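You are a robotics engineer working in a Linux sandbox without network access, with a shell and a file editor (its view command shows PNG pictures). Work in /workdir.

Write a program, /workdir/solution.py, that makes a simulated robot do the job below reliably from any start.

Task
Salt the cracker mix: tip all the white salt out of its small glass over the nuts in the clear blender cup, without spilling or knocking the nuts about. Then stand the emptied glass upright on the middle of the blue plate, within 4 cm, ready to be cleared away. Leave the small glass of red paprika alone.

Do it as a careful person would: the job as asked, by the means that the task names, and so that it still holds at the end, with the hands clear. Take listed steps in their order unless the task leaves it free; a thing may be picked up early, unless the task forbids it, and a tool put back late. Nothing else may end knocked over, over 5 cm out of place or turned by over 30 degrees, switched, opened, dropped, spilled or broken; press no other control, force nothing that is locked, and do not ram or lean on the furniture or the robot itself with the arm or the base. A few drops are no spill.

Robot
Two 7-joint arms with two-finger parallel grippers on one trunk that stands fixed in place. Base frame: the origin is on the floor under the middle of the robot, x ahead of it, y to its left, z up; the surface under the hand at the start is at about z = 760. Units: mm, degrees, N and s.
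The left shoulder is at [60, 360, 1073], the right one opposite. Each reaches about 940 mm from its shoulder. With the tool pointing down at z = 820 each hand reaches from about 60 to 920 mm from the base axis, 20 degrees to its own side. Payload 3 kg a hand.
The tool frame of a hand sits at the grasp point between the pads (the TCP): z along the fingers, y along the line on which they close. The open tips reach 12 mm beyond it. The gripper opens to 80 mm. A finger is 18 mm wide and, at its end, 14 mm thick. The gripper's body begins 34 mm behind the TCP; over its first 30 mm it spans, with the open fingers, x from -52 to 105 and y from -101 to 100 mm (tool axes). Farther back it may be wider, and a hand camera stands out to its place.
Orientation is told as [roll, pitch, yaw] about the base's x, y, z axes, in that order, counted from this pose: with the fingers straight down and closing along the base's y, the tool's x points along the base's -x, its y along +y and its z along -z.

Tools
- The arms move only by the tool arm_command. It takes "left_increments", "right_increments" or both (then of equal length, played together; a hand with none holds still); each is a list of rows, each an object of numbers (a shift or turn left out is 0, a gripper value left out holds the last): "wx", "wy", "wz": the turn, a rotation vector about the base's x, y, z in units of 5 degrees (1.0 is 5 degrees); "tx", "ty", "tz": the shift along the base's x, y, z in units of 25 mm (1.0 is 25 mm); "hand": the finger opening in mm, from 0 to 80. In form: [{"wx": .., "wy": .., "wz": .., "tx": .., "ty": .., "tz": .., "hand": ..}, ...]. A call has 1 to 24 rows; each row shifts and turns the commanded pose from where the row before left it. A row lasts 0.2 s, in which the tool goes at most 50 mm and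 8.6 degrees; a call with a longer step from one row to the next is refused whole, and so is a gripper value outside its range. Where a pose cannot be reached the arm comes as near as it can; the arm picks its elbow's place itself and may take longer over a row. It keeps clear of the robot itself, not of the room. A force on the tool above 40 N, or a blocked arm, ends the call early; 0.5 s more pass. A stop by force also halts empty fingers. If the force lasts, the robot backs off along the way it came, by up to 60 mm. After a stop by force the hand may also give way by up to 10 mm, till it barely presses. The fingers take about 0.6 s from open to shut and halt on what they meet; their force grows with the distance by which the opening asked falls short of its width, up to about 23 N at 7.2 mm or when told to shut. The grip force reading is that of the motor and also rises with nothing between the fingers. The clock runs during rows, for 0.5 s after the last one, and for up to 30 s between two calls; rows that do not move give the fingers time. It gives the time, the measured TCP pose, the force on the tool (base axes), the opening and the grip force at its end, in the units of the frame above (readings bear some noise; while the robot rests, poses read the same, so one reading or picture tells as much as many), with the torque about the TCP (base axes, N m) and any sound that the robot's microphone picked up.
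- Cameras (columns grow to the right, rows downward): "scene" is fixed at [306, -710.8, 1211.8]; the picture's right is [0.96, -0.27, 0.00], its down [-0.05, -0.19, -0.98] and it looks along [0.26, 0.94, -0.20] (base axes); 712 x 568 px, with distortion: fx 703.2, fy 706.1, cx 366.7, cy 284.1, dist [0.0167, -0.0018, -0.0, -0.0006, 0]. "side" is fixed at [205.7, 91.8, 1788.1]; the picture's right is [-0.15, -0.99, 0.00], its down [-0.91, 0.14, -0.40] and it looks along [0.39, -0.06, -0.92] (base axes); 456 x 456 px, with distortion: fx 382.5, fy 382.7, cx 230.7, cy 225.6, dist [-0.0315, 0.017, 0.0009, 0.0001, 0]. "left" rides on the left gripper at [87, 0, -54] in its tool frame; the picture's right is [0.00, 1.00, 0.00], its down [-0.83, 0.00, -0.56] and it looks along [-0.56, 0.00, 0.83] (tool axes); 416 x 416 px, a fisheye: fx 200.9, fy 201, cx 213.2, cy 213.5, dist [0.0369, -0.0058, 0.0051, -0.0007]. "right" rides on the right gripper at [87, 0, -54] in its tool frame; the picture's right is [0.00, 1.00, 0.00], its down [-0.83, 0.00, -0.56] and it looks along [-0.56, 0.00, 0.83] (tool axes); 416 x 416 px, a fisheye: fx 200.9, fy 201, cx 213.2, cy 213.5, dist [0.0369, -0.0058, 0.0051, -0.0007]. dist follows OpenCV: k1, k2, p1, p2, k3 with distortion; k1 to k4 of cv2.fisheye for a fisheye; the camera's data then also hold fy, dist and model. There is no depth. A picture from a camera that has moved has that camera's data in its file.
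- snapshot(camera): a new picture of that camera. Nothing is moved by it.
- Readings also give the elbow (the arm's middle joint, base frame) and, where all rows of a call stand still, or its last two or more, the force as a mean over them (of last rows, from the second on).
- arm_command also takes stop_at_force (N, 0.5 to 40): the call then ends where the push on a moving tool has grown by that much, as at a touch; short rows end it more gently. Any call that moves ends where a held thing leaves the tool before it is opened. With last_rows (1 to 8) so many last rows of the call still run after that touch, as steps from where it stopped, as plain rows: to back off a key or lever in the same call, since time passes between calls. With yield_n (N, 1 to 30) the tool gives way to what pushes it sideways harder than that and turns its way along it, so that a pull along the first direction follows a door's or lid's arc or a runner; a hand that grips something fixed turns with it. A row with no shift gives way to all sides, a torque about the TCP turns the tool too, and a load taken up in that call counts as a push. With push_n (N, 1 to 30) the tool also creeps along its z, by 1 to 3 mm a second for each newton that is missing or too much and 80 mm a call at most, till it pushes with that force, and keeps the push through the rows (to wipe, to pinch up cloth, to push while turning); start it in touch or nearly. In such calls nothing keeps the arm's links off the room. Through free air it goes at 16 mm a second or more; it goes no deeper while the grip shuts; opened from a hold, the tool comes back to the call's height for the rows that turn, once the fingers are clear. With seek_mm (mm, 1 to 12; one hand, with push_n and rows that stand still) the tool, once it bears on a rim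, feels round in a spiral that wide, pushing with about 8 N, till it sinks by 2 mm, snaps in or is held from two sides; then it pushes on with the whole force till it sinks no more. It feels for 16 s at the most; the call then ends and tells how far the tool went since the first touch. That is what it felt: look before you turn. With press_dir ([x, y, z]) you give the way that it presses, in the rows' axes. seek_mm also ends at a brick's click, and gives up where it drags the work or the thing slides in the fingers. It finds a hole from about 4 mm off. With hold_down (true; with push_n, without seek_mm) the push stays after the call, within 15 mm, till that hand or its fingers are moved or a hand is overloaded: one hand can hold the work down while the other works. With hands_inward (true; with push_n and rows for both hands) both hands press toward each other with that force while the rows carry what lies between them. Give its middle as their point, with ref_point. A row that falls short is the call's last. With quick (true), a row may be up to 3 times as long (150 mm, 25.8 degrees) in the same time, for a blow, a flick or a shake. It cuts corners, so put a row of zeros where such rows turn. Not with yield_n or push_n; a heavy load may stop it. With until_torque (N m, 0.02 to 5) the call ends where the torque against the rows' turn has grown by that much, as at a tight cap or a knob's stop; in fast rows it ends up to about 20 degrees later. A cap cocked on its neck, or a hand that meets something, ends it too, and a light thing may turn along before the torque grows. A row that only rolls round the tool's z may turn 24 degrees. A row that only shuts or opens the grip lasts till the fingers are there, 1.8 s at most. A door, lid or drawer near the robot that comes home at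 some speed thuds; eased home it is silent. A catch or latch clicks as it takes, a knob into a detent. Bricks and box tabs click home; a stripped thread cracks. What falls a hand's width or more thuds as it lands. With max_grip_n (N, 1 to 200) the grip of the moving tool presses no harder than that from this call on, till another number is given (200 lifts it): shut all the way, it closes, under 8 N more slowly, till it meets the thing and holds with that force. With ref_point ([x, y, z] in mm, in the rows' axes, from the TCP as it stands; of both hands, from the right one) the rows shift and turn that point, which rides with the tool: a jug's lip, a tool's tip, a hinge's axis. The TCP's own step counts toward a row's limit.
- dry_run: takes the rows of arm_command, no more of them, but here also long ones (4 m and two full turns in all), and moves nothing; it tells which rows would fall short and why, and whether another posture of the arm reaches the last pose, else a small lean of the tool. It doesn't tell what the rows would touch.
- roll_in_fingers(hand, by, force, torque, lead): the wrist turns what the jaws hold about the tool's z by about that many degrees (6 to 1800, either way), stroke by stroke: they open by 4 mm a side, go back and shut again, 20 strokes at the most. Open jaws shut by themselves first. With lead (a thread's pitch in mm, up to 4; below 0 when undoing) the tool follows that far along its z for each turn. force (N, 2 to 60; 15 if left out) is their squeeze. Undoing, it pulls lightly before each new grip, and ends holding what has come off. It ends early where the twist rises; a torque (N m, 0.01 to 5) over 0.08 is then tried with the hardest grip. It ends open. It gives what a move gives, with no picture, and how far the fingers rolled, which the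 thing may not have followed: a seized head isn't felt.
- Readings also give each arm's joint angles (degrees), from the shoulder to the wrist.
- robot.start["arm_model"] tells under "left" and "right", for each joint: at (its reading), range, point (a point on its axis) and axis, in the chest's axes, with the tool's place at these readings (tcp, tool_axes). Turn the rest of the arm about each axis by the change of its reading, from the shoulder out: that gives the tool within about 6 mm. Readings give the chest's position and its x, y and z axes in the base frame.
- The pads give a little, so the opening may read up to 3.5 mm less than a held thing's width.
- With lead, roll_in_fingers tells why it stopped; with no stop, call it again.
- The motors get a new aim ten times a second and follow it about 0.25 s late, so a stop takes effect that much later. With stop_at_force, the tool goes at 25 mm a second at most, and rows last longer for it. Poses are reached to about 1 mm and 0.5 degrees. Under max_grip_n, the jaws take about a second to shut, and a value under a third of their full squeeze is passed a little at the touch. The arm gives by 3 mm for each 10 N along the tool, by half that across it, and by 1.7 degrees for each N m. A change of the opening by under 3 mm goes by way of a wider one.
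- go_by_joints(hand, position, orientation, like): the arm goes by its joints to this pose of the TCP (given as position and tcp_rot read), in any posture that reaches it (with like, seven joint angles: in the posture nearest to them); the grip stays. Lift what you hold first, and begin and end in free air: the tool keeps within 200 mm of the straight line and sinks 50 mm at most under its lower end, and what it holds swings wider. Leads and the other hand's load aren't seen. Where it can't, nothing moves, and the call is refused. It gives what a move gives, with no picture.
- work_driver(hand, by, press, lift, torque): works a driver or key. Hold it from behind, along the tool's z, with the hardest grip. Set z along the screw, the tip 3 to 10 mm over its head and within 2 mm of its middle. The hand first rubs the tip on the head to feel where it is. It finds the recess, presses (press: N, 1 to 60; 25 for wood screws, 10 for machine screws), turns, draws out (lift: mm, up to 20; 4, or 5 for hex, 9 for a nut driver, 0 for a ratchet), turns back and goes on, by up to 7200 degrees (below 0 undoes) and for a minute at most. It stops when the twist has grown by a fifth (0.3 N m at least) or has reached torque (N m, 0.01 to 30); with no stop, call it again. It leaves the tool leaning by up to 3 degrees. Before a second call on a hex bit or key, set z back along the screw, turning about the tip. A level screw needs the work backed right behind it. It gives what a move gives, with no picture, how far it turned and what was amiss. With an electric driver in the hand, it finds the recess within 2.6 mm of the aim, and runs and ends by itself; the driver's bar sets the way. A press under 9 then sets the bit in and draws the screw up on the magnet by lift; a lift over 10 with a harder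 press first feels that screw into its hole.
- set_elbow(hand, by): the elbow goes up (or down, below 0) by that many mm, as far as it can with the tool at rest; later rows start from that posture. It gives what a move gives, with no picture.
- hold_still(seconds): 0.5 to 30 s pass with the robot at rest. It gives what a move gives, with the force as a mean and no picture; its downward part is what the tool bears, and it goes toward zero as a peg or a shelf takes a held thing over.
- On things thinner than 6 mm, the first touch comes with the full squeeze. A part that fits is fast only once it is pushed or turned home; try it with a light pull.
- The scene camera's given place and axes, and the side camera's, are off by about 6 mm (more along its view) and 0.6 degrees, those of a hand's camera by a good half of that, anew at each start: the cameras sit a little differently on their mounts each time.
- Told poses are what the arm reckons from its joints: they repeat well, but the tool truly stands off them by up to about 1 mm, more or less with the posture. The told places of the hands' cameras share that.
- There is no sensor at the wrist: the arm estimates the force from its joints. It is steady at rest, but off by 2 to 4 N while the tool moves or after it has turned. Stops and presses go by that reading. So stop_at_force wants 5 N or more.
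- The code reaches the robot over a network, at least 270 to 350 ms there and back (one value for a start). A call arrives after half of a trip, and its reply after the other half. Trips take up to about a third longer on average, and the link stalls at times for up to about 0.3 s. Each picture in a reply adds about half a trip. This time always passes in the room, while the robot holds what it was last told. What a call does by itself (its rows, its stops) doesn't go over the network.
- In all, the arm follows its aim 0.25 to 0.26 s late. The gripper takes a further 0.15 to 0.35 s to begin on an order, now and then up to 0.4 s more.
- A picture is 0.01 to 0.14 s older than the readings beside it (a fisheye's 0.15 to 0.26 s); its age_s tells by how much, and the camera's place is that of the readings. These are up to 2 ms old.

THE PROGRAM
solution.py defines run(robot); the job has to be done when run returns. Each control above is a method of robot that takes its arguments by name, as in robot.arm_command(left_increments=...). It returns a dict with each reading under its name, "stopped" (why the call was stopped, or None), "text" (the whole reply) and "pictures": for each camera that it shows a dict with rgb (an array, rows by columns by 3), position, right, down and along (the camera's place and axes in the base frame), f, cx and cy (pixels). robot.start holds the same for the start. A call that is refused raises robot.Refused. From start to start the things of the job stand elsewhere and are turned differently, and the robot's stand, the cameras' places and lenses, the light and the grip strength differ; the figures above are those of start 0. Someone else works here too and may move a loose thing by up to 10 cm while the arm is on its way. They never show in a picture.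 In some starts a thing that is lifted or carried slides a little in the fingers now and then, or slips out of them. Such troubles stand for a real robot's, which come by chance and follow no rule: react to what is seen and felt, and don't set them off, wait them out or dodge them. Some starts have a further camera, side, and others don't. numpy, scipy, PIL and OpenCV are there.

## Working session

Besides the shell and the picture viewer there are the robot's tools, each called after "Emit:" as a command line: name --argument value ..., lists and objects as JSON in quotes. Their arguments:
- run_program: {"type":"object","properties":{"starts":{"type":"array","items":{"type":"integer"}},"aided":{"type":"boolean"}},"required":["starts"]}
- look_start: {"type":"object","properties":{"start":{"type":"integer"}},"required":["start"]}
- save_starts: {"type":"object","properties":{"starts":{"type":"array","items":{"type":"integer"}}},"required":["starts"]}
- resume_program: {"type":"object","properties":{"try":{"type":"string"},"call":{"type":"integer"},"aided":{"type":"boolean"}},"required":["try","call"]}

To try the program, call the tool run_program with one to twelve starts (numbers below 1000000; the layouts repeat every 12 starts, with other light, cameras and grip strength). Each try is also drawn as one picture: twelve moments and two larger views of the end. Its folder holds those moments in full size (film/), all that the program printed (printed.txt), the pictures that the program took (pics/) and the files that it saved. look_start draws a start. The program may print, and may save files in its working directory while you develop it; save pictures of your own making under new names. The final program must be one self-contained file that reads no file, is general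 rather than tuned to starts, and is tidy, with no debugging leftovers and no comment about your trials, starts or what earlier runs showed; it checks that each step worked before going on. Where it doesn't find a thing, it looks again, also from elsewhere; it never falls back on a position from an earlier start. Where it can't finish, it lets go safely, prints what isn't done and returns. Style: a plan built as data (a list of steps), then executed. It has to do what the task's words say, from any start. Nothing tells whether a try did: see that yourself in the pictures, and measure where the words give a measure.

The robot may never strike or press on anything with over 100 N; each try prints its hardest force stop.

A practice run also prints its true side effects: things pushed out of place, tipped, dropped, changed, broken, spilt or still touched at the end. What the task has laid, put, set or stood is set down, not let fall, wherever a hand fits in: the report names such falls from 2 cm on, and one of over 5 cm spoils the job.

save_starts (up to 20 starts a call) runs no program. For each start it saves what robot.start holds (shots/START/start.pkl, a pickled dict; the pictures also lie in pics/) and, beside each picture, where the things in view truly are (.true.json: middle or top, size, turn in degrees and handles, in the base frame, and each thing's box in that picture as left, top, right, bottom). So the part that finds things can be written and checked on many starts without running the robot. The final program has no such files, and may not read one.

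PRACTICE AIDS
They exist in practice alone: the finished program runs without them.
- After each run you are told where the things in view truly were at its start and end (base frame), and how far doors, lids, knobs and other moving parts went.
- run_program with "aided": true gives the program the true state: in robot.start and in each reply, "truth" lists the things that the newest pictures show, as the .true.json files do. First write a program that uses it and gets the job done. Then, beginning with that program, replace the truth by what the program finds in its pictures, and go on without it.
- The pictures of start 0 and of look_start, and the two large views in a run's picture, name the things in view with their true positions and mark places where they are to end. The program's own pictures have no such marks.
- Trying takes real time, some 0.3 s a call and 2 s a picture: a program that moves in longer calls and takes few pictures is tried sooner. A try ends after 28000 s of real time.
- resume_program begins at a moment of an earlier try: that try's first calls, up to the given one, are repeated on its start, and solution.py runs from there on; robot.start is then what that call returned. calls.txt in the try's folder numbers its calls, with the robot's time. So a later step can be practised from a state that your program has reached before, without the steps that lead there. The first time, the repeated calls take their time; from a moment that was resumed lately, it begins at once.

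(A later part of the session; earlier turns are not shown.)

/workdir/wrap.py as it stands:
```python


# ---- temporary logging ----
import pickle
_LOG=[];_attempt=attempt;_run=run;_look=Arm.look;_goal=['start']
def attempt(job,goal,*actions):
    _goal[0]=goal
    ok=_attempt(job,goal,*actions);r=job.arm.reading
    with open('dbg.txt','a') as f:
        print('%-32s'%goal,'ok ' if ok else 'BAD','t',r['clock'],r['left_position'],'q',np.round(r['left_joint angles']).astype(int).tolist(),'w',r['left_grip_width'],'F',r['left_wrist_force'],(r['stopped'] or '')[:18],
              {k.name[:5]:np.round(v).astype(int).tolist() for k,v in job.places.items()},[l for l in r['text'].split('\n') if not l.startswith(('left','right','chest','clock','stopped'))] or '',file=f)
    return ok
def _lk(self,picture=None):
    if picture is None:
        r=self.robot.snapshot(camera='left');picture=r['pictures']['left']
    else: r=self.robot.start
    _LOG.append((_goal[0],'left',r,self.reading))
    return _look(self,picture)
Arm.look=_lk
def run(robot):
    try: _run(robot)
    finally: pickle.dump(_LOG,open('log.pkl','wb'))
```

View /workdir/runs/005_start40/film.png

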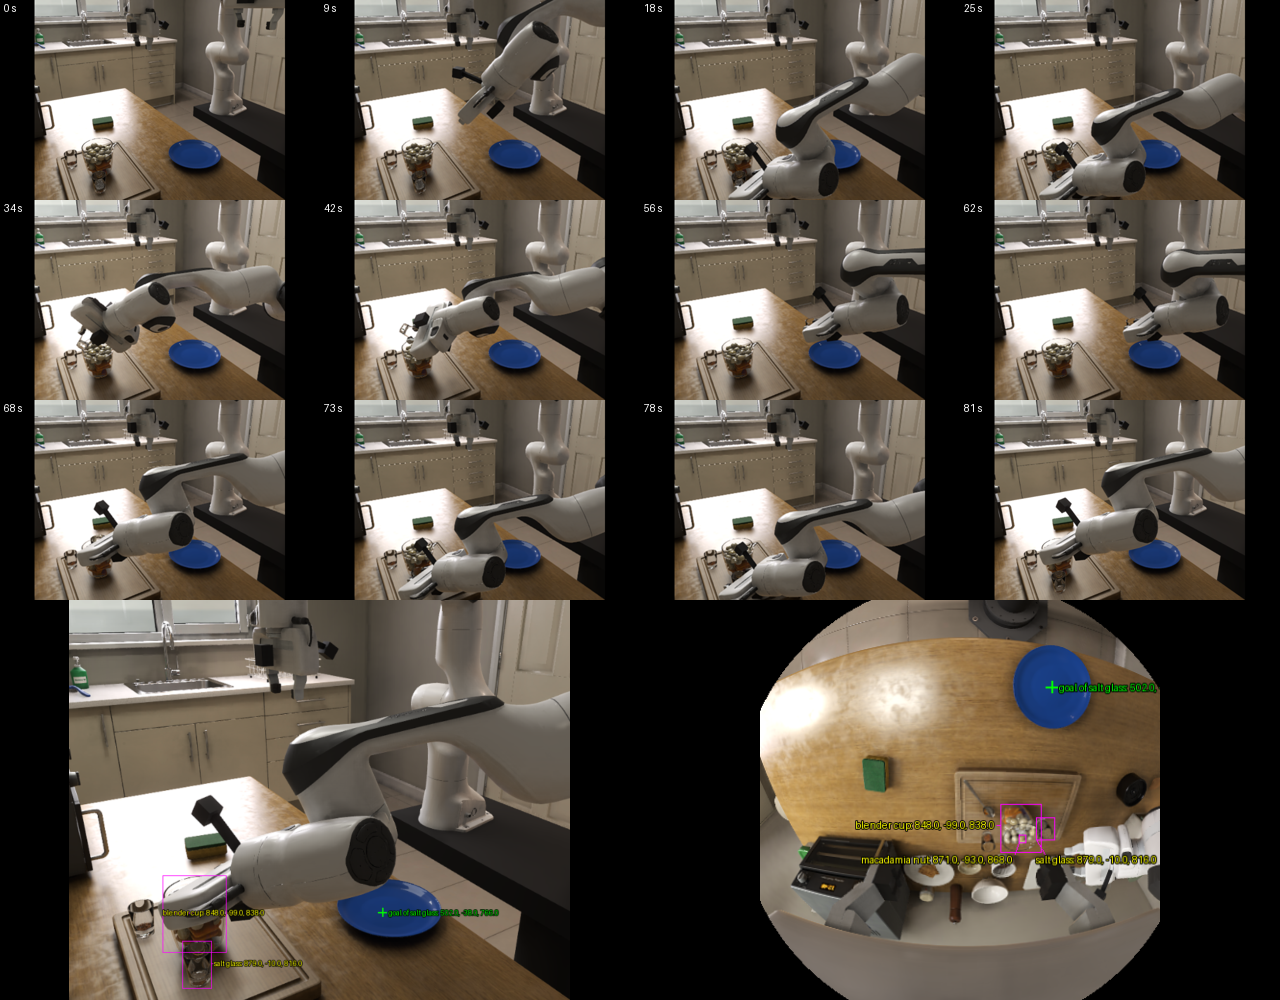

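```bash
cd /workdir && wc -l draft.py wrap.py kin.py && sed -n 1,420p draft.py
```

```text
  737 draft.py
   22 wrap.py
   50 kin.py
  809 total
"""Tip the salt over the nuts in the blender cup, then stand its glass on the blue plate.

The left arm does the job, guided by its own hand camera. Units are mm, degrees and N.
"""
from dataclasses import dataclass
from functools import lru_cache, partial
from itertools import cycle
from typing import Callable

import cv2
import numpy as np
from scipy import ndimage
from scipy.spatial.transform import Rotation

# ---------------------------------------------------------------------------------------------
# Sizes and settings
# ---------------------------------------------------------------------------------------------

UP = np.array([0.0, 0.0, 1.0])
TABLE, BOARD, PLATE_WELL = 760.0, 788.0, 766.0  # heights of the surfaces that things stand on


@dataclass(frozen=True)
class Thing:
    """A round thing, recognised by its rim. Its place is the middle of that rim."""
    name: str
    radius: float
    height: float
    supports: tuple  # what it may stand on
    channel: str  # the image in which the rim stands out
    thin: bool  # the rim shows as a thin line rather than as a step
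    blur: float
    contrast: float
    least_fit: float


GLASS = Thing("salt glass", 20.0, 56.0, (BOARD, TABLE, PLATE_WELL), "grey", False, 1.0, 0.3, 0.42)
CUP = Thing("blender cup", 47.5, 100.0, (BOARD, TABLE), "grey", True, 1.2, 0.15, 0.33)
PLATE = Thing("blue plate", 99.0, 20.0, (TABLE,), "blue", False, 2.5, 0.3, 0.35)
GLASS_FOOT_RADIUS, SALT_DEPTH = 15.5, 43.0
GLASS_TAPER = 0.22  # change of the grip's width for each mm that the glass slides along its axis
CUP_OUTER_RADIUS, CUP_TAPER, NUT_DEPTH = 53.0, 0.12, 16.0
PLATE_TOLERANCE = 30.0

SHOULDER = np.array([60.0, 360.0, 1073.0])
ARM_SPAN, WRIST_LENGTH, WRIST_OFFSET = 719.0, 207.0, 88.0
TOOL_AT_ZERO = np.diag([-1.0, 1.0, -1.0])
SIDE_GRIP_POSTURE = [25, 25, -5, 105, 75, 25, 85]

GRIP_PITCH = 24.0  # of the fingers, below the level
GRIP_BELOW_RIM, GRIP_SHORT_OF_AXIS = 14.0, 1.0
OPENING = 58.0
HELD_WIDTHS = (20.0, 46.0)
CARRY_HEIGHT, LOOKOUT_HEIGHT = 965.0, 1040.0
TOUCH_FORCE, BUMP_FORCE = 6.0, 15.0
MAX_ROUNDS = 8

# Headings are given as a turn inward from the bearing of the target, seen from the shoulder.
POUR_TURN_IN, PLACE_TURNS_IN = 16.0, (45.0, 30.0, 60.0, 15.0)

# A search looks at a part of the table from these lookouts: distance, turn inward and pitch.
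FAR_TABLE, NEAR_TABLE = np.array([800.0, 0.0, BOARD]), np.array([540.0, 100.0, TABLE])
LOOKOUTS = [(90, 25, 50), (170, 45, 42), (170, 0, 42), (20, 30, 45)]
SEARCH_RADIUS, NEARBY = 340.0, 130.0

# The pour rolls the hand about its fingers: pitch, roll, and the lip's height over the cup's rim.
TILT = [(30, 25, 68), (35, 70, 40)]
BRINK = [(35, 90, 32), (35, 105, 28)]
TIP = [(35, 120, 25), (33, 135, 22), (29, 150, 20), (24, 158, 20)]
RETURN = [(29, 150, 24), (35, 120, 30), (35, 90, 36), (35, 70, 44), (30, 25, 72)]
LIP_SHORT_OF_MIDDLE = 8.0


class Setback(Exception):
    """A step did not come out as it should."""


def require(condition, complaint):
    if not condition:
        raise Setback(complaint)


# ---------------------------------------------------------------------------------------------
# Geometry
# ---------------------------------------------------------------------------------------------

def grid(*axes):
    return np.stack(np.meshgrid(*axes, indexing="ij"), -1).reshape(-1, len(axes))


def circle(radius, count=24):
    turn = np.linspace(0, 2 * np.pi, count, endpoint=False)
    return radius * np.c_[np.cos(turn), np.sin(turn), np.zeros(count)]


def disc(radius):
    span = np.linspace(-radius, radius, 25)
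    points = grid(span, span, [0.0])
    return points[np.linalg.norm(points, axis=1) <= radius]


def tumbler(top_radius, foot_radius, height):
    """The rim and the foot of an upright vessel, from the middle of its rim."""
    return np.vstack([circle(top_radius), circle(foot_radius) - height * UP])


def box_surface(low, high):
    points = grid(*[np.linspace(a, b, int((b - a) / 6) + 2) for a, b in zip(low, high)])
    return points[((points == low) | (points == high)).any(1)]


def at_height(point, height):
    return np.array([point[0], point[1], height], float)


def direction(heading):
    return np.array([np.cos(np.radians(heading)), np.sin(np.radians(heading)), 0.0])


def bearing(point):
    return np.degrees(np.arctan2(point[1] - SHOULDER[1], point[0] - SHOULDER[0]))


def aim(heading, pitch, roll=0.0):
    """Tool axes with the fingers along a heading, pitched down, the camera on top, then rolled."""
    sin, cos = np.sin(np.radians(pitch)), np.cos(np.radians(pitch))
    x, z = direction(heading) * sin + UP * cos, direction(heading) * cos - UP * sin
    return np.c_[x, np.cross(z, x), z] @ Rotation.from_euler("z", roll, degrees=True).as_matrix()


def hand_parts(opening):
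    """Points on the gripper's body and fingers, part by part, in the tool frame."""
    half = opening / 2
    finger = [box_surface((-9, half, -10), (9, half + 14, 12)),
              box_surface((-10, half + 5, -36), (10, half + 26, -10))]
    return [box_surface((-22, -102, -105), (22, 102, -34)), *finger, *[part * [1, -1, 1] for part in finger]]


HAND = np.vstack([*hand_parts(OPENING),
                  box_surface((-52, -21, -84), (-22, 21, -43)),  # the housing under the body
                  box_surface((76, -14, -82), (110, 14, -46))])  # the camera
HELD_AXES = aim(0, GRIP_PITCH).T  # forward, left and up of a held glass, in the tool frame
HELD_UP = HELD_AXES[:, 2]


def reach_margin(position, axes):
    """How far the arm is from being fully stretched at this pose."""
    offset = position - SHOULDER
    along = offset @ axes[:, 2]
    return ARM_SPAN - np.hypot(along - WRIST_LENGTH, np.sqrt(offset @ offset - along ** 2) - WRIST_OFFSET)


@dataclass(frozen=True)
class Grasp:
    """A way to take the glass from the side."""
    glass: np.ndarray
    heading: float

    def poses(self, *stations):
        forward = direction(self.heading)
        grip = self.glass - GRIP_BELOW_RIM * UP - GRIP_SHORT_OF_AXIS * forward
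        positions = {"hover": grip - 20 * forward + 105 * UP, "low": grip - 35 * forward + 8 * UP, "grip": grip,
                     "free": grip + 12 * UP, "lifted": at_height(grip - 15 * forward, CARRY_HEIGHT - 10)}
        return [(positions[station], aim(self.heading, GRIP_PITCH)) for station in stations]

    def clearance(self, cup):
        """The least gap between the hand and the cup, on the way in and out."""
        path = self.poses("hover", "low", "grip", "free", "lifted")
        positions = np.vstack([np.linspace(a[0], b[0], 7) for a, b in zip(path, path[1:])])
        x, y, above = (positions[:, None] + HAND @ path[0][1].T - cup).T
        outside = np.hypot(x, y) - CUP_OUTER_RADIUS - CUP_TAPER * np.minimum(above, 0)
        return np.hypot(np.maximum(outside, 0), np.maximum(above, 0)).min()


def choose_grasp(glass, cup):
    """The grasp that best keeps the hand off the cup and the arm within its reach."""
    options = []
    for turn_in in range(0, 80, 2):
        grasp = Grasp(glass, bearing(glass) - turn_in)
        margin, clearance = reach_margin(*grasp.poses("grip")[0]), grasp.clearance(cup)
        if margin >= 3 and clearance >= 4:
            options.append((min(clearance, 22) + 0.5 * min(margin, 12) - 0.05 * abs(turn_in - 35), grasp))
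    require(options, "the hand cannot get at the glass without touching the cup")
    return max(options, key=lambda option: option[0])[1]


def waiting_pose(target, distance, heading):
    """The pose that holds the glass upright at the carrying height, short of a target."""
    return at_height(target - distance * direction(heading), CARRY_HEIGHT), aim(heading, GRIP_PITCH)


def pouring_pose(cup, rim_in_tool, pitch, roll, lip_height):
    """The pose that holds the lowest point of the glass's rim over the middle of the cup."""
    axes = aim(bearing(cup) - POUR_TURN_IN, pitch, roll)
    mouth = axes @ HELD_UP
    spread = np.hypot(mouth[0], mouth[1])
    flow = at_height(mouth, 0) / spread
    lip = axes @ rim_in_tool + GLASS.radius * (flow * mouth[2] - UP * spread)
    return cup + lip_height * UP - LIP_SHORT_OF_MIDDLE * flow - lip, axes


def standing_pose(spot, heading, rim_in_tool):
    """The pose that stands the glass on a spot; the hand leans if it would else touch down first."""
    foot = rim_in_tool - GLASS.height * HELD_UP
    foot_edge = foot + circle(GLASS_FOOT_RADIUS) @ HELD_AXES.T
    for lean in range(15):
        axes = aim(heading, GRIP_PITCH + lean)
        lowest = (foot_edge @ axes[2]).min()
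        if (HAND @ axes[2]).min() - lowest >= 6:
            break
    return spot - at_height(axes @ foot, lowest), axes


# ---------------------------------------------------------------------------------------------
# Vision
# ---------------------------------------------------------------------------------------------

MOUNT_ERRORS = grid(*[np.arange(-14.0, 14.5)] * 3)
ARCS = 12


@lru_cache(maxsize=None)
def rim_filters(thing):
    """For each arc of a rim: a filter that responds to it, and one that averages over it."""
    reach = int(thing.radius / thing.blur) + 5
    span = np.arange(-reach, reach + 1) * thing.blur
    around = span[:, None] + 1j * span
    across = (np.abs(around) - thing.radius) / thing.blur
    filters = []
    for turn in np.linspace(0, 2 * np.pi, ARCS, endpoint=False):
        along = np.angle(around * np.exp(-1j * turn)) * ARCS / 3
        mean = np.exp(-0.5 * (along ** 2 + across ** 2))
        mean /= mean.sum()
        response = mean * (1 - across ** 2 if thing.thin else across)
        response -= mean * response.sum()
        filters.append((2 * response / np.abs(response).sum(), mean))
    return reach, filters


class View:
    """A picture of the hand camera, with the tool's pose at which it was taken."""

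    def __init__(self, picture, position, axes):
        self.picture, self.position, self.axes = picture, position, axes
        self.origin = np.array(picture["position"], float)
        self.camera_axes = np.array([picture["right"], picture["down"], picture["along"]], float)
        rgb = picture["rgb"].astype(np.float32) + 8
        rows, columns = np.indices(rgb.shape[:2])
        in_lens = np.hypot(columns - picture["cx"], rows - picture["cy"]) < 1.1 * picture["f"]
        self.images = {"grey": np.log(rgb @ np.float32([0.5, 0.4, 0.1])),
                       "blue": np.log(rgb[..., 2] / rgb[..., 0]),
                       "red": np.log(rgb[..., 0] / rgb[..., 1]),
                       "free": in_lens.astype(np.float32)}

    def from_tool(self, points):
        return self.position + points @ self.axes.T

    def project(self, points):
        x, y, z = np.moveaxis((points - self.origin) @ self.camera_axes.T, -1, 0)
        off_axis = np.hypot(x, y) + 1e-9
        angle = np.arctan2(off_axis, z)
        bend = np.polyval([*self.picture["dist"][3::-1], 1], np.minimum(angle, 1.5) ** 2)
        scale = angle * bend / off_axis
        return np.stack([self.picture["cx"] + self.picture["f"] * x * scale,
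                         self.picture["cy"] + self.picture["fy"] * y * scale], -1)

    def read(self, name, pixels):
        table = pixels.reshape(-1, pixels.shape[-2], 2).astype(np.float32)
        return cv2.remap(self.images[name], table, None, cv2.INTER_LINEAR).reshape(pixels.shape[:-1])

    def sample(self, name, points):
        return self.read(name, self.project(points))

    def unhidden(self, points):
        return points[self.sample("free", points) > 0.5]

    def hide(self, points):
        hull = cv2.convexHull(np.round(self.project(points)).astype(np.int32))
        cv2.fillConvexPoly(self.images["free"], hull, 0)
        cv2.polylines(self.images["free"], [hull], True, 0, 5)

    def mount_scores(self, opening):
        """For each possible error of the camera's mount: how well the dark pads fit their outlines."""
        total = 0
        for side in (1, -1):
            inner, outer = side * (opening / 2 - 0.3), side * (opening / 2 + 9)
            outline = np.array([(8.7, inner, 10.5), (-8.7, inner, 10.5), (-8.7, inner, -7),
                                (-8.7, outer, -7), (8.7, outer, -7), (8.7, outer, 10.5)])
            corners = self.project(self.from_tool(outline - MOUNT_ERRORS[:, None]))
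            edges = np.roll(corners, -1, 1) - corners
            outward = edges[..., ::-1] * [1, -1] / np.linalg.norm(edges, axis=-1, keepdims=True)
            spokes = corners - corners.mean(1, keepdims=True)
            outward *= 1.5 * np.sign((spokes * outward).sum(-1, keepdims=True))
            for share in np.linspace(0.15, 0.85, 6):
                spots = corners + share * edges
                step = self.read("grey", spots + outward) - self.read("grey", spots - outward)
                total = total + np.tanh(step / 0.5).sum(1)
        return total

    def calibrate(self, mount_error):
        """Put the camera where it truly sits, and take the gripper's white body as colourless."""
        self.origin = self.origin + self.axes @ mount_error
        white = self.from_tool(grid([22.0], np.linspace(-15, 15, 9), np.linspace(-48, -42, 3)))
        for name in ("blue", "red"):
            self.images[name] -= np.median(self.sample(name, white))

    def rims(self, thing, middle, radius):
        """The best fits of a thing's rim in the level plane about a middle, as (fit, place)."""
        reach, filters = rim_filters(thing)
        cells = int(radius / thing.blur) + reach
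        span = np.arange(-cells, cells + 1) * thing.blur
        points = middle + grid(span, span, [0.0]).reshape(len(span), len(span), 3)
        pixels = self.project(points)
        image, free = self.read(thing.channel, pixels), self.read("free", pixels)
        total = seen = 0
        for response, mean in filters:
            visible = cv2.filter2D(free, -1, mean) > 0.95
            total = total + visible * np.tanh(np.abs(cv2.filter2D(image, -1, response)) / thing.contrast)
            seen = seen + visible
        inner = (slice(reach, -reach),) * 2
        fits, points = (total / np.maximum(seen, 0.6 * ARCS))[inner], points[inner]
        peaks = (fits == ndimage.maximum_filter(fits, 11)) & (fits > thing.least_fit)
        best = np.argsort(-fits[peaks])[:20]
        return list(zip(fits[peaks][best], points[peaks][best]))

    def find(self, thing, looks_right, middle, radius, reluctance):
        """The place of a rim that fits and whose inside looks right, or None.

        At another height than the middle's, a rim has to fit better by the reluctance.
        """
        heights = [support + thing.height for support in thing.supports]
        expected = min(heights, key=lambda height: abs(height - middle[2]))
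        found = [(fit - reluctance * (height != expected), place) for height in heights
                 for fit, place in self.rims(thing, at_height(middle, height), radius) if looks_right(self, place)]
        return max(found, key=lambda one: one[0])[1] if found else None


def glass_bottom(view, rim):
    """The points on the bottom of an upright glass that the camera sees through its mouth."""
    bottom = rim - SALT_DEPTH * UP + disc(11)
    rays = view.origin - bottom
    in_mouth = np.linalg.norm(bottom + rays * SALT_DEPTH / rays[:, 2:] - rim, axis=1) < GLASS.radius - 2
    return bottom[in_mouth]


def colourless_share(view, points):
    return np.mean((np.abs(view.sample("blue", points)) < 0.16) & (np.abs(view.sample("red", points)) < 0.1))


def holds_salt(view, rim):
    bottom, around = glass_bottom(view, rim), view.unhidden(rim + circle(32))
    return (len(bottom) >= 10 and len(around) >= 4 and colourless_share(view, bottom) > 0.75
            and np.mean(view.sample("blue", around) < -0.25) > 0.7)


def holds_no_spice(view, rim):
    bottom = glass_bottom(view, rim)
    return (len(bottom) >= 10 and colourless_share(view, bottom) < 0.4
            and np.mean(view.sample("red", bottom) > 0.35) < 0.25)


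def holds_nuts(view, rim):
    top = view.unhidden(rim - NUT_DEPTH * UP + disc(36))
    if len(top) < 100:
        return False
    grey = view.sample("grey", top)
    lumpiness = np.mean([np.median(np.abs(grey - view.sample("grey", top + shift))) for shift in circle(6, 6)])
    return lumpiness > 0.15 and -0.42 < np.median(view.sample("blue", top)) < -0.12


def is_blue(view, rim):
    inside = view.unhidden(rim + disc(0.9 * PLATE.radius))
    return len(inside) > 50 and np.mean(view.sample("blue", inside) > 0.25) > 0.7


# ---------------------------------------------------------------------------------------------
# The arm
# ---------------------------------------------------------------------------------------------

class Arm:
    """The left arm with its gripper and camera."""

    def __init__(self, robot):
        self.robot, self.reading = robot, robot.start
        self.mount_scores = 0

    @property
    def position(self):
        return np.array(self.reading["left_position"], float)

    @property
    def axes(self):
        return Rotation.from_euler("xyz", self.reading["left_tcp_rot"], degrees=True).as_matrix() @ TOOL_AT_ZERO

    @property
    def heading(self):
        return np.degrees(np.arctan2(self.axes[1, 2], self.axes[0, 2]))

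    @property
    def roll(self):
        return np.degrees(np.arctan2(-self.axes[2, 1], self.axes[2, 0]))

    @property
    def opening(self):
        return self.reading["left_grip_width"]

    @property
    def holding(self):
        return HELD_WIDTHS[0] < self.opening < HELD_WIDTHS[1]

    def rows(self, poses, mm, degrees):
        position, axes, rows = self.position, self.axes, []
        for next_position, next_axes in poses:
            shift = next_position - position
            turn = Rotation.from_matrix(next_axes @ axes.T).as_rotvec(degrees=True)
            count = int(max(np.linalg.norm(shift) / mm, np.linalg.norm(turn) / degrees)) + 1
            step = np.r_[shift / 25, turn / 5] / count
            rows += [dict(zip(("tx", "ty", "tz", "wx", "wy", "wz"), step.tolist()))] * count
            position, axes = next_position, next_axes
        return rows
```

```bash
cd /workdir && sed -n 420,900p draft.py; cat wrap.py; cat kin.py
```

```text
        return rows

    def can_reach(self, poses):
        return "every row is in reach" in self.robot.dry_run(left_increments=self.rows(poses, 1000, 180))["text"]

    def play(self, poses, mm, degrees, **options):
        """Move through poses, by so much a row; gives the reason if the arm was stopped on the way."""
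        rows = self.rows(poses, mm, degrees)
        for first in range(0, len(rows), 24):
            self.reading = self.robot.arm_command(left_increments=rows[first:first + 24], **options)
            if self.reading["stopped"]:
                return self.reading["stopped"]
        return None

    def move(self, poses, mm=30, degrees=7, **options):
        stopped = self.play(poses, mm, degrees, **options)
        require(not stopped, stopped)
        position, axes = poses[-1]
        turn = np.degrees(Rotation.from_matrix(axes @ self.axes.T).magnitude())
        require(np.linalg.norm(position - self.position) < 8 and turn < 5, "the arm fell short of its pose")

    def swing_to(self, position, axes):
        """Go by the joints, into the posture from which the side grip and the pour can be done."""
        angles = Rotation.from_matrix(axes @ TOOL_AT_ZERO).as_euler("xyz", degrees=True)
        self.reading = self.robot.go_by_joints(hand="left", position=position.tolist(),
                                               orientation=angles.tolist(), like=SIDE_GRIP_POSTURE)

    def rise(self):
        if self.position[2] < CARRY_HEIGHT - 20:
            self.move([(at_height(self.position - 25 * direction(self.heading), CARRY_HEIGHT), self.axes)], mm=20)

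    def set_fingers(self, opening):
        self.reading = self.robot.arm_command(left_increments=[{"hand": opening}])

    def wait(self, seconds):
        self.reading = self.robot.hold_still(seconds=seconds)

    def look(self, picture=None):
        """A calibrated view with the hand masked out; each sight of the open pads refines the calibration."""
        view = View(picture or self.robot.snapshot(camera="left")["pictures"]["left"], self.position, self.axes)
        if self.opening > HELD_WIDTHS[1]:
            self.mount_scores = self.mount_scores + view.mount_scores(self.opening)
        view.calibrate(MOUNT_ERRORS[np.argmax(self.mount_scores)])
        for part in hand_parts(self.opening):
            view.hide(view.from_tool(part))
        return view


# ---------------------------------------------------------------------------------------------
# The job: what is known, what is done, and how it is checked
# ---------------------------------------------------------------------------------------------

class Job:
    def __init__(self, robot):
        self.arm = Arm(robot)
        self.places = {}
        self.search_about = {GLASS: FAR_TABLE + GLASS.height * UP, CUP: FAR_TABLE + CUP.height * UP,
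                             PLATE: NEAR_TABLE + PLATE.height * UP}
        self.lookouts = cycle(LOOKOUTS)
        self.grasp = self.rim_at_grip = self.width_at_grip = self.place_heading = None
        self.tilted = self.emptied = False

    @property
    def rim_in_tool(self):
        """Where the held glass is; as it tapers, the grip's width tells how far it has slid."""
        slide = (self.width_at_grip - self.arm.opening) / GLASS_TAPER if self.arm.holding else 0
        return self.rim_at_grip + slide * HELD_UP

    # Seeing

    def look(self):
        view = self.arm.look()
        if self.arm.holding:
            outline = tumbler(GLASS.radius + 2, GLASS_FOOT_RADIUS, GLASS.height)
            view.hide(view.from_tool(self.rim_in_tool + outline @ HELD_AXES.T))
        return view

    def spot(self, view, thing, middle, radius, reluctance=0.3):
        """Note where a view shows a thing; tells whether it does."""
        if thing is GLASS and CUP in self.places:
            view.hide(self.places[CUP] + tumbler(CUP.radius, CUP.radius - CUP_TAPER * CUP.height, CUP.height))
        cues = {GLASS: holds_no_spice if self.emptied else holds_salt, CUP: holds_nuts, PLATE: is_blue}
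        place = view.find(thing, cues[thing], middle, radius, reluctance)
        if place is not None:
            self.places[thing] = self.search_about[thing] = place
        return place is not None

    def search(self, things):
        """Look from one lookout after another till the places of these things are known."""
        for _ in LOOKOUTS:
            missing = [thing for thing in things if thing not in self.places]
            if not missing:
                return
            target = self.search_about[missing[-1]]
            distance, turn_in, pitch = next(self.lookouts)
            heading = bearing(target) - turn_in
            position = at_height(target - distance * direction(heading), LOOKOUT_HEIGHT)
            if self.arm.holding:
                self.arm.move([(position, aim(heading, GRIP_PITCH))])
            else:
                self.arm.swing_to(position, aim(heading, pitch))
            view = self.look()
            for thing in missing:
                # Once it is empty, only its whereabouts set the salt glass apart for sure.
                radius = NEARBY if thing is GLASS and self.emptied else SEARCH_RADIUS
                self.spot(view, thing, self.search_about[thing], radius)

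    def confirm(self, view, thing, tolerance, reluctance=0.3):
        """Make sure that a thing is still where it was, and note its place anew."""
        before = self.places.pop(thing)
        require(self.spot(view, thing, before, NEARBY, reluctance), f"the {thing.name} is not where it was")
        require(np.linalg.norm(self.places[thing] - before) < tolerance, f"the {thing.name} has moved")

    # Taking the glass

    def glance_at_plate(self):
        picture = self.arm.robot.start["pictures"]["left"]
        self.spot(self.arm.look(picture), PLATE, self.search_about[PLATE], 1.5 * SEARCH_RADIUS)

    def hover(self):
        self.grasp = choose_grasp(self.places[GLASS], self.places[CUP])
        self.arm.set_fingers(OPENING)
        self.arm.move(self.grasp.poses("hover"), mm=35)

    def lower(self):
        self.grasp = choose_grasp(self.places[GLASS], self.places[CUP])
        self.arm.move(self.grasp.poses("hover", "low"), mm=15, stop_at_force=BUMP_FORCE)

    def enclose(self):
        self.grasp = Grasp(self.places[GLASS], self.grasp.heading)
        self.arm.move(self.grasp.poses("grip"), mm=8, stop_at_force=BUMP_FORCE)

    def grip(self):
        self.arm.set_fingers(0)
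        self.width_at_grip = self.arm.opening
        self.rim_at_grip = (self.places.pop(GLASS) - self.arm.position) @ self.arm.axes * [1, 0, 1]

    def lift(self):
        self.arm.move(self.grasp.poses("free", "lifted"), mm=14)

    # Pouring

    def beside_cup(self):
        return waiting_pose(self.places[CUP], 105, bearing(self.places[CUP]) - POUR_TURN_IN)

    def pouring_poses(self, stations):
        return [pouring_pose(self.places[CUP], self.rim_in_tool, *station) for station in stations]

    def carry_to_cup(self):
        self.arm.move([self.beside_cup()], mm=25)

    def tilt(self):
        self.tilted = True
        self.arm.move(self.pouring_poses(TILT), mm=20)

    def tip(self):
        self.arm.move(self.pouring_poses(BRINK), degrees=6)
        self.arm.move(self.pouring_poses(TIP), degrees=2.8)
        self.arm.wait(1.0)
        self.emptied = True

    def turn_upright(self):
        self.arm.move([*self.pouring_poses(RETURN), self.beside_cup()])
        self.tilted = False

    # Standing the glass on the plate

    def over_plate(self, height):
        spot = at_height(self.places[PLATE], PLATE_WELL + height)
        return standing_pose(spot, self.place_heading, self.rim_in_tool)

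    def carry_to_plate(self):
        for turn_in in PLACE_TURNS_IN:
            self.place_heading = bearing(self.places[PLATE]) - turn_in
            before_plate = waiting_pose(self.places[PLATE], 130, self.place_heading)
            if self.arm.can_reach([before_plate, self.over_plate(45), self.over_plate(0)]):
                self.arm.move([before_plate], mm=35)
                return
        raise Setback("the plate is out of reach")

    def lower_over_plate(self):
        self.arm.move([self.over_plate(45)], mm=25)

    def stand_on(self, spot, heading):
        """Lower the glass till the spot is felt to bear it."""
        position, axes = standing_pose(spot, heading, self.rim_in_tool)
        self.arm.move([(position + 14 * UP, axes)], mm=8, stop_at_force=BUMP_FORCE)
        touched = self.arm.play([(position - 12 * UP, axes)], 1.2, 2, stop_at_force=TOUCH_FORCE)
        require(touched, "the glass was not felt to touch down")

    def set_down(self):
        self.stand_on(at_height(self.places[PLATE], PLATE_WELL), self.place_heading)

    def let_go(self):
        self.search_about[GLASS] = self.arm.position + self.arm.axes @ self.rim_in_tool
        self.arm.set_fingers(OPENING + 10)
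        self.arm.rise()

    # Checks

    def check_known(self, things):
        for thing in things:
            require(thing in self.places, f"the {thing.name} was not found")

    def check_hover(self):
        view = self.look()
        self.spot(view, CUP, self.places[CUP], NEARBY)
        self.confirm(view, GLASS, 20)

    def check_glass(self, reluctance=0.3):
        self.confirm(self.look(), GLASS, 7, reluctance)

    def check_held(self):
        require(self.arm.holding, "the glass is not in the fingers")

    def check_target(self, thing):
        self.check_held()
        self.confirm(self.look(), thing, 25)

    def check_empty(self):
        self.check_held()
        view = self.look()
        self.emptied = colourless_share(view, view.from_tool(self.rim_in_tool) - SALT_DEPTH * UP + disc(9)) < 0.25
        require(self.emptied, "there is salt left in the glass")

    def check_standing(self):
        view = self.look()
        self.confirm(view, PLATE, NEARBY)
        require(self.spot(view, GLASS, self.search_about[GLASS], 40), "the glass is not seen standing")
        off_middle = np.linalg.norm((self.places[GLASS] - self.places[PLATE])[:2])
        require(off_middle < PLATE_TOLERANCE, "the glass is not on the middle of the plate")

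    # Getting out of trouble

    def get_clear(self):
        """Bring the hand upright to the carrying height, open unless it holds the glass."""
        if self.arm.opening <= HELD_WIDTHS[0]:
            self.let_go()
        if self.tilted:
            high, heading = at_height(self.arm.position, CARRY_HEIGHT + 35), self.arm.heading
            turn = [self.arm.axes, aim(heading, 35, self.arm.roll / 2), aim(heading, GRIP_PITCH)]
            self.arm.move([(high, axes) for axes in turn])
            self.tilted = False
        self.arm.rise()

    def put_back(self):
        """Stand a glass that is still held where it was taken from, and withdraw."""
        if self.arm.holding:
            self.arm.move(self.grasp.poses("lifted"))
            self.stand_on(self.grasp.glass - GLASS.height * UP, self.grasp.heading)
            self.let_go()


# ---------------------------------------------------------------------------------------------
# The plan and its execution
# ---------------------------------------------------------------------------------------------

@dataclass(frozen=True)
class Step:
    stage: str
    goal: str
    act: Callable
    check: Callable


def finding(stage, *things):
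    goal = "find the " + " and the ".join(thing.name for thing in things)
    return Step(stage, goal, partial(Job.search, things=things), partial(Job.check_known, things=things))


TAKE, POUR, PLACE = "take the salt glass", "tip the salt over the nuts", "stand the glass on the plate"

PLAN = [
    finding(TAKE, CUP, GLASS),
    Step(TAKE, "hover over the glass", Job.hover, Job.check_hover),
    Step(TAKE, "lower the hand beside the glass", Job.lower, partial(Job.check_glass, reluctance=0.03)),
    Step(TAKE, "put the fingers round the glass", Job.enclose, Job.check_glass),
    Step(TAKE, "grip the glass", Job.grip, Job.check_held),
    Step(TAKE, "lift the glass", Job.lift, Job.check_held),
    finding(POUR, CUP),
    Step(POUR, "carry the glass to the cup", Job.carry_to_cup, partial(Job.check_target, thing=CUP)),
    Step(POUR, "tilt the glass over the cup", Job.tilt, partial(Job.check_target, thing=CUP)),
    Step(POUR, "tip the salt out", Job.tip, Job.check_held),
    Step(POUR, "turn the glass upright", Job.turn_upright, Job.check_empty),
    finding(PLACE, PLATE),
    Step(PLACE, "carry the glass to the plate", Job.carry_to_plate, partial(Job.check_target, thing=PLATE)),
    Step(PLACE, "lower the glass over the plate", Job.lower_over_plate, partial(Job.check_target, thing=PLATE)),
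    Step(PLACE, "set the glass down", Job.set_down, Job.check_held),
    Step(PLACE, "let go and withdraw", Job.let_go, Job.check_standing),
]


def steps_left(job):
    due = {TAKE: not job.arm.holding, POUR: not job.emptied, PLACE: True}
    return [step for step in PLAN if due[step.stage]]


def attempt(job, goal, *actions):
    """Do the actions in turn; tells whether all went well, and prints why if not."""
    try:
        for action in actions:
            action(job)
    except (Setback, job.arm.robot.Refused) as trouble:
        print(f"Setback at '{goal}': {trouble}")
        return False
    return True


def run(robot):
    job = Job(robot)
    job.glance_at_plate()
    for _ in range(MAX_ROUNDS):
        if all(attempt(job, step.goal, step.act, step.check) for step in steps_left(job)):
            print("Done: the salt is on the nuts, and its glass stands on the middle of the plate.")
            return
        attempt(job, "get clear", Job.get_clear)
    attempt(job, "put the glass back", Job.put_back)
    print("Not done:", " and ".join([PLACE] if job.emptied else [POUR, PLACE]))


# ---- temporary logging ----
import pickle
_LOG=[];_attempt=attempt;_run=run;_look=Arm.look;_goal=['start']
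def attempt(job,goal,*actions):
    _goal[0]=goal
    ok=_attempt(job,goal,*actions);r=job.arm.reading
    with open('dbg.txt','a') as f:
        print('%-32s'%goal,'ok ' if ok else 'BAD','t',r['clock'],r['left_position'],'q',np.round(r['left_joint angles']).astype(int).tolist(),'w',r['left_grip_width'],'F',r['left_wrist_force'],(r['stopped'] or '')[:18],
              {k.name[:5]:np.round(v).astype(int).tolist() for k,v in job.places.items()},[l for l in r['text'].split('\n') if not l.startswith(('left','right','chest','clock','stopped'))] or '',file=f)
    return ok
def _lk(self,picture=None):
    if picture is None:
        r=self.robot.snapshot(camera='left');picture=r['pictures']['left']
    else: r=self.robot.start
    _LOG.append((_goal[0],'left',r,self.reading))
    return _look(self,picture)
Arm.look=_lk
def run(robot):
    try: _run(robot)
    finally: pickle.dump(_LOG,open('log.pkl','wb'))
import numpy as np, pickle
from scipy.spatial.transform import Rotation as Rot
from scipy.optimize import least_squares
st=pickle.load(open('/workdir/shots/0/start.pkl','rb'))
M=st['arm_model']['left']
AT=np.array(M['at']); RG=np.array(M['range']); PT=np.array(M['point'])+[0,0,1073]; AX=np.array(M['axis']); AX/=np.linalg.norm(AX,axis=1)[:,None]
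TCP=np.array(M['tcp'])+[0,0,1073]; TA=np.array(M['tool_axes']).T
def rod(a,t):
    K=np.array([[0,-a[2],a[1]],[a[2],0,-a[0]],[-a[1],a[0],0]])
    return np.eye(3)+np.sin(t)*K+(1-np.cos(t))*K@K
def fk(q,full=False):
    R=np.eye(3);t=np.zeros(3);pts=[];axs=[]
    for i in range(7):
        pts.append(R@PT[i]+t);axs.append(R@AX[i])
        Ri=rod(AX[i],np.radians(q[i]-AT[i]))
        t=R@(PT[i]-Ri@PT[i])+t;R=R@Ri
    if full: return R@TCP+t,R@TA,np.array(pts),np.array(axs)
    return R@TCP+t,R@TA
def ik(p,R,q0,w=0.02,margin=3):
    def f(q):
        a,b=fk(q)
        return np.r_[a-p,Rot.from_matrix(b@R.T).as_rotvec()*300,(q-q0)*w]
    r=least_squares(f,np.clip(q0,RG[:,0]+margin+.1,RG[:,1]-margin-.1),bounds=(RG[:,0]+margin,RG[:,1]-margin))
    return r.x,np.linalg.norm(r.fun[:6])
def grasp_R(az,th):
    a,t=np.radians([az,th])
    f=np.array([np.cos(a),np.sin(a),0]);u=np.array([0,0,1.])
    z=f*np.sin(t)-u*np.cos(t);x=f*np.cos(t)+u*np.sin(t)
    return np.c_[x,np.cross(z,x),z]
def box(lo,hi,s=6):
    g=np.meshgrid(*[np.linspace(a,b,max(2,int(np.ceil((b-a)/s))+1)) for a,b in zip(lo,hi)],indexing='ij')
    P=np.stack(g,-1).reshape(-1,3)
    return P[((P==lo)|(P==hi)).any(1)]
def hand_pts(w):
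    h=w/2
    return np.vstack([box([-30,-102,-100],[30,102,-34]),box([-52,-25,-85],[-28,25,-34]),box([68,-16,-75],[105,16,-36]),box([30,-8,-110],[80,8,-60]),
      box([-9,h,-10],[9,h+14,12],4),box([-9,-h-14,-10],[9,-h,12],4),box([-10,h,-36],[10,h+26,-10],4),box([-10,-h-26,-36],[10,-h,-10],4),box([-45,-45,-260],[45,45,-100],12)])
def cup_dist(P,c):
    r=np.hypot(P[:,0]-c[0],P[:,1]-c[1]);z=P[:,2]
    rad=52-(888-np.minimum(z,888))*0.12
    return np.hypot(np.maximum(r-rad,0),np.maximum(z-888,0))+np.minimum(np.maximum(r-rad,z-888),0)
LAY=[((731,79),(748,-49)),((746,39),(798,-49)),((881,53),(798,-49)),((823,-56),(798,-149)),((878,-9),(848,-99)),((734,40),(798,-99)),((891,40),(848,-99)),((723,-22),(798,-149)),((796,-5),(798,-99)),((851,32),(798,-99)),((730,-2),(798,-149)),((792,-58),(798,-149))]
def hand_pts(w):
    h=w/2
    A=np.array([[0,1,0],[-.83,0,-.56],[-.56,0,.83]])
    return np.vstack([box([-22,-102,-105],[22,102,-34]),box([-52,-21,-84],[-22,21,-43]),box([-14,-14,-27],[14,14,1],4)@A+[87,0,-54],
      box([-4,-4,0],[4,4,1])+[70,0,-82],box([-4,-4,0],[4,4,1])+[55,0,-88],box([-4,-4,0],[4,4,1])+[40,0,-94],
      box([-9,h,-10],[9,h+14,12],4),box([-9,-h-14,-10],[9,-h,12],4),box([-10,h+6,-36],[10,h+26,-10],4),box([-10,-h-26,-36],[10,-h-6,-10],4),box([-45,-45,-260],[45,45,-100],12),box([-78,0,-155],[0,78,-110],12)])
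def Rz(a): return rod([0,0,1],np.radians(a))
def Ry(a): return rod([0,1,0],np.radians(a))
```

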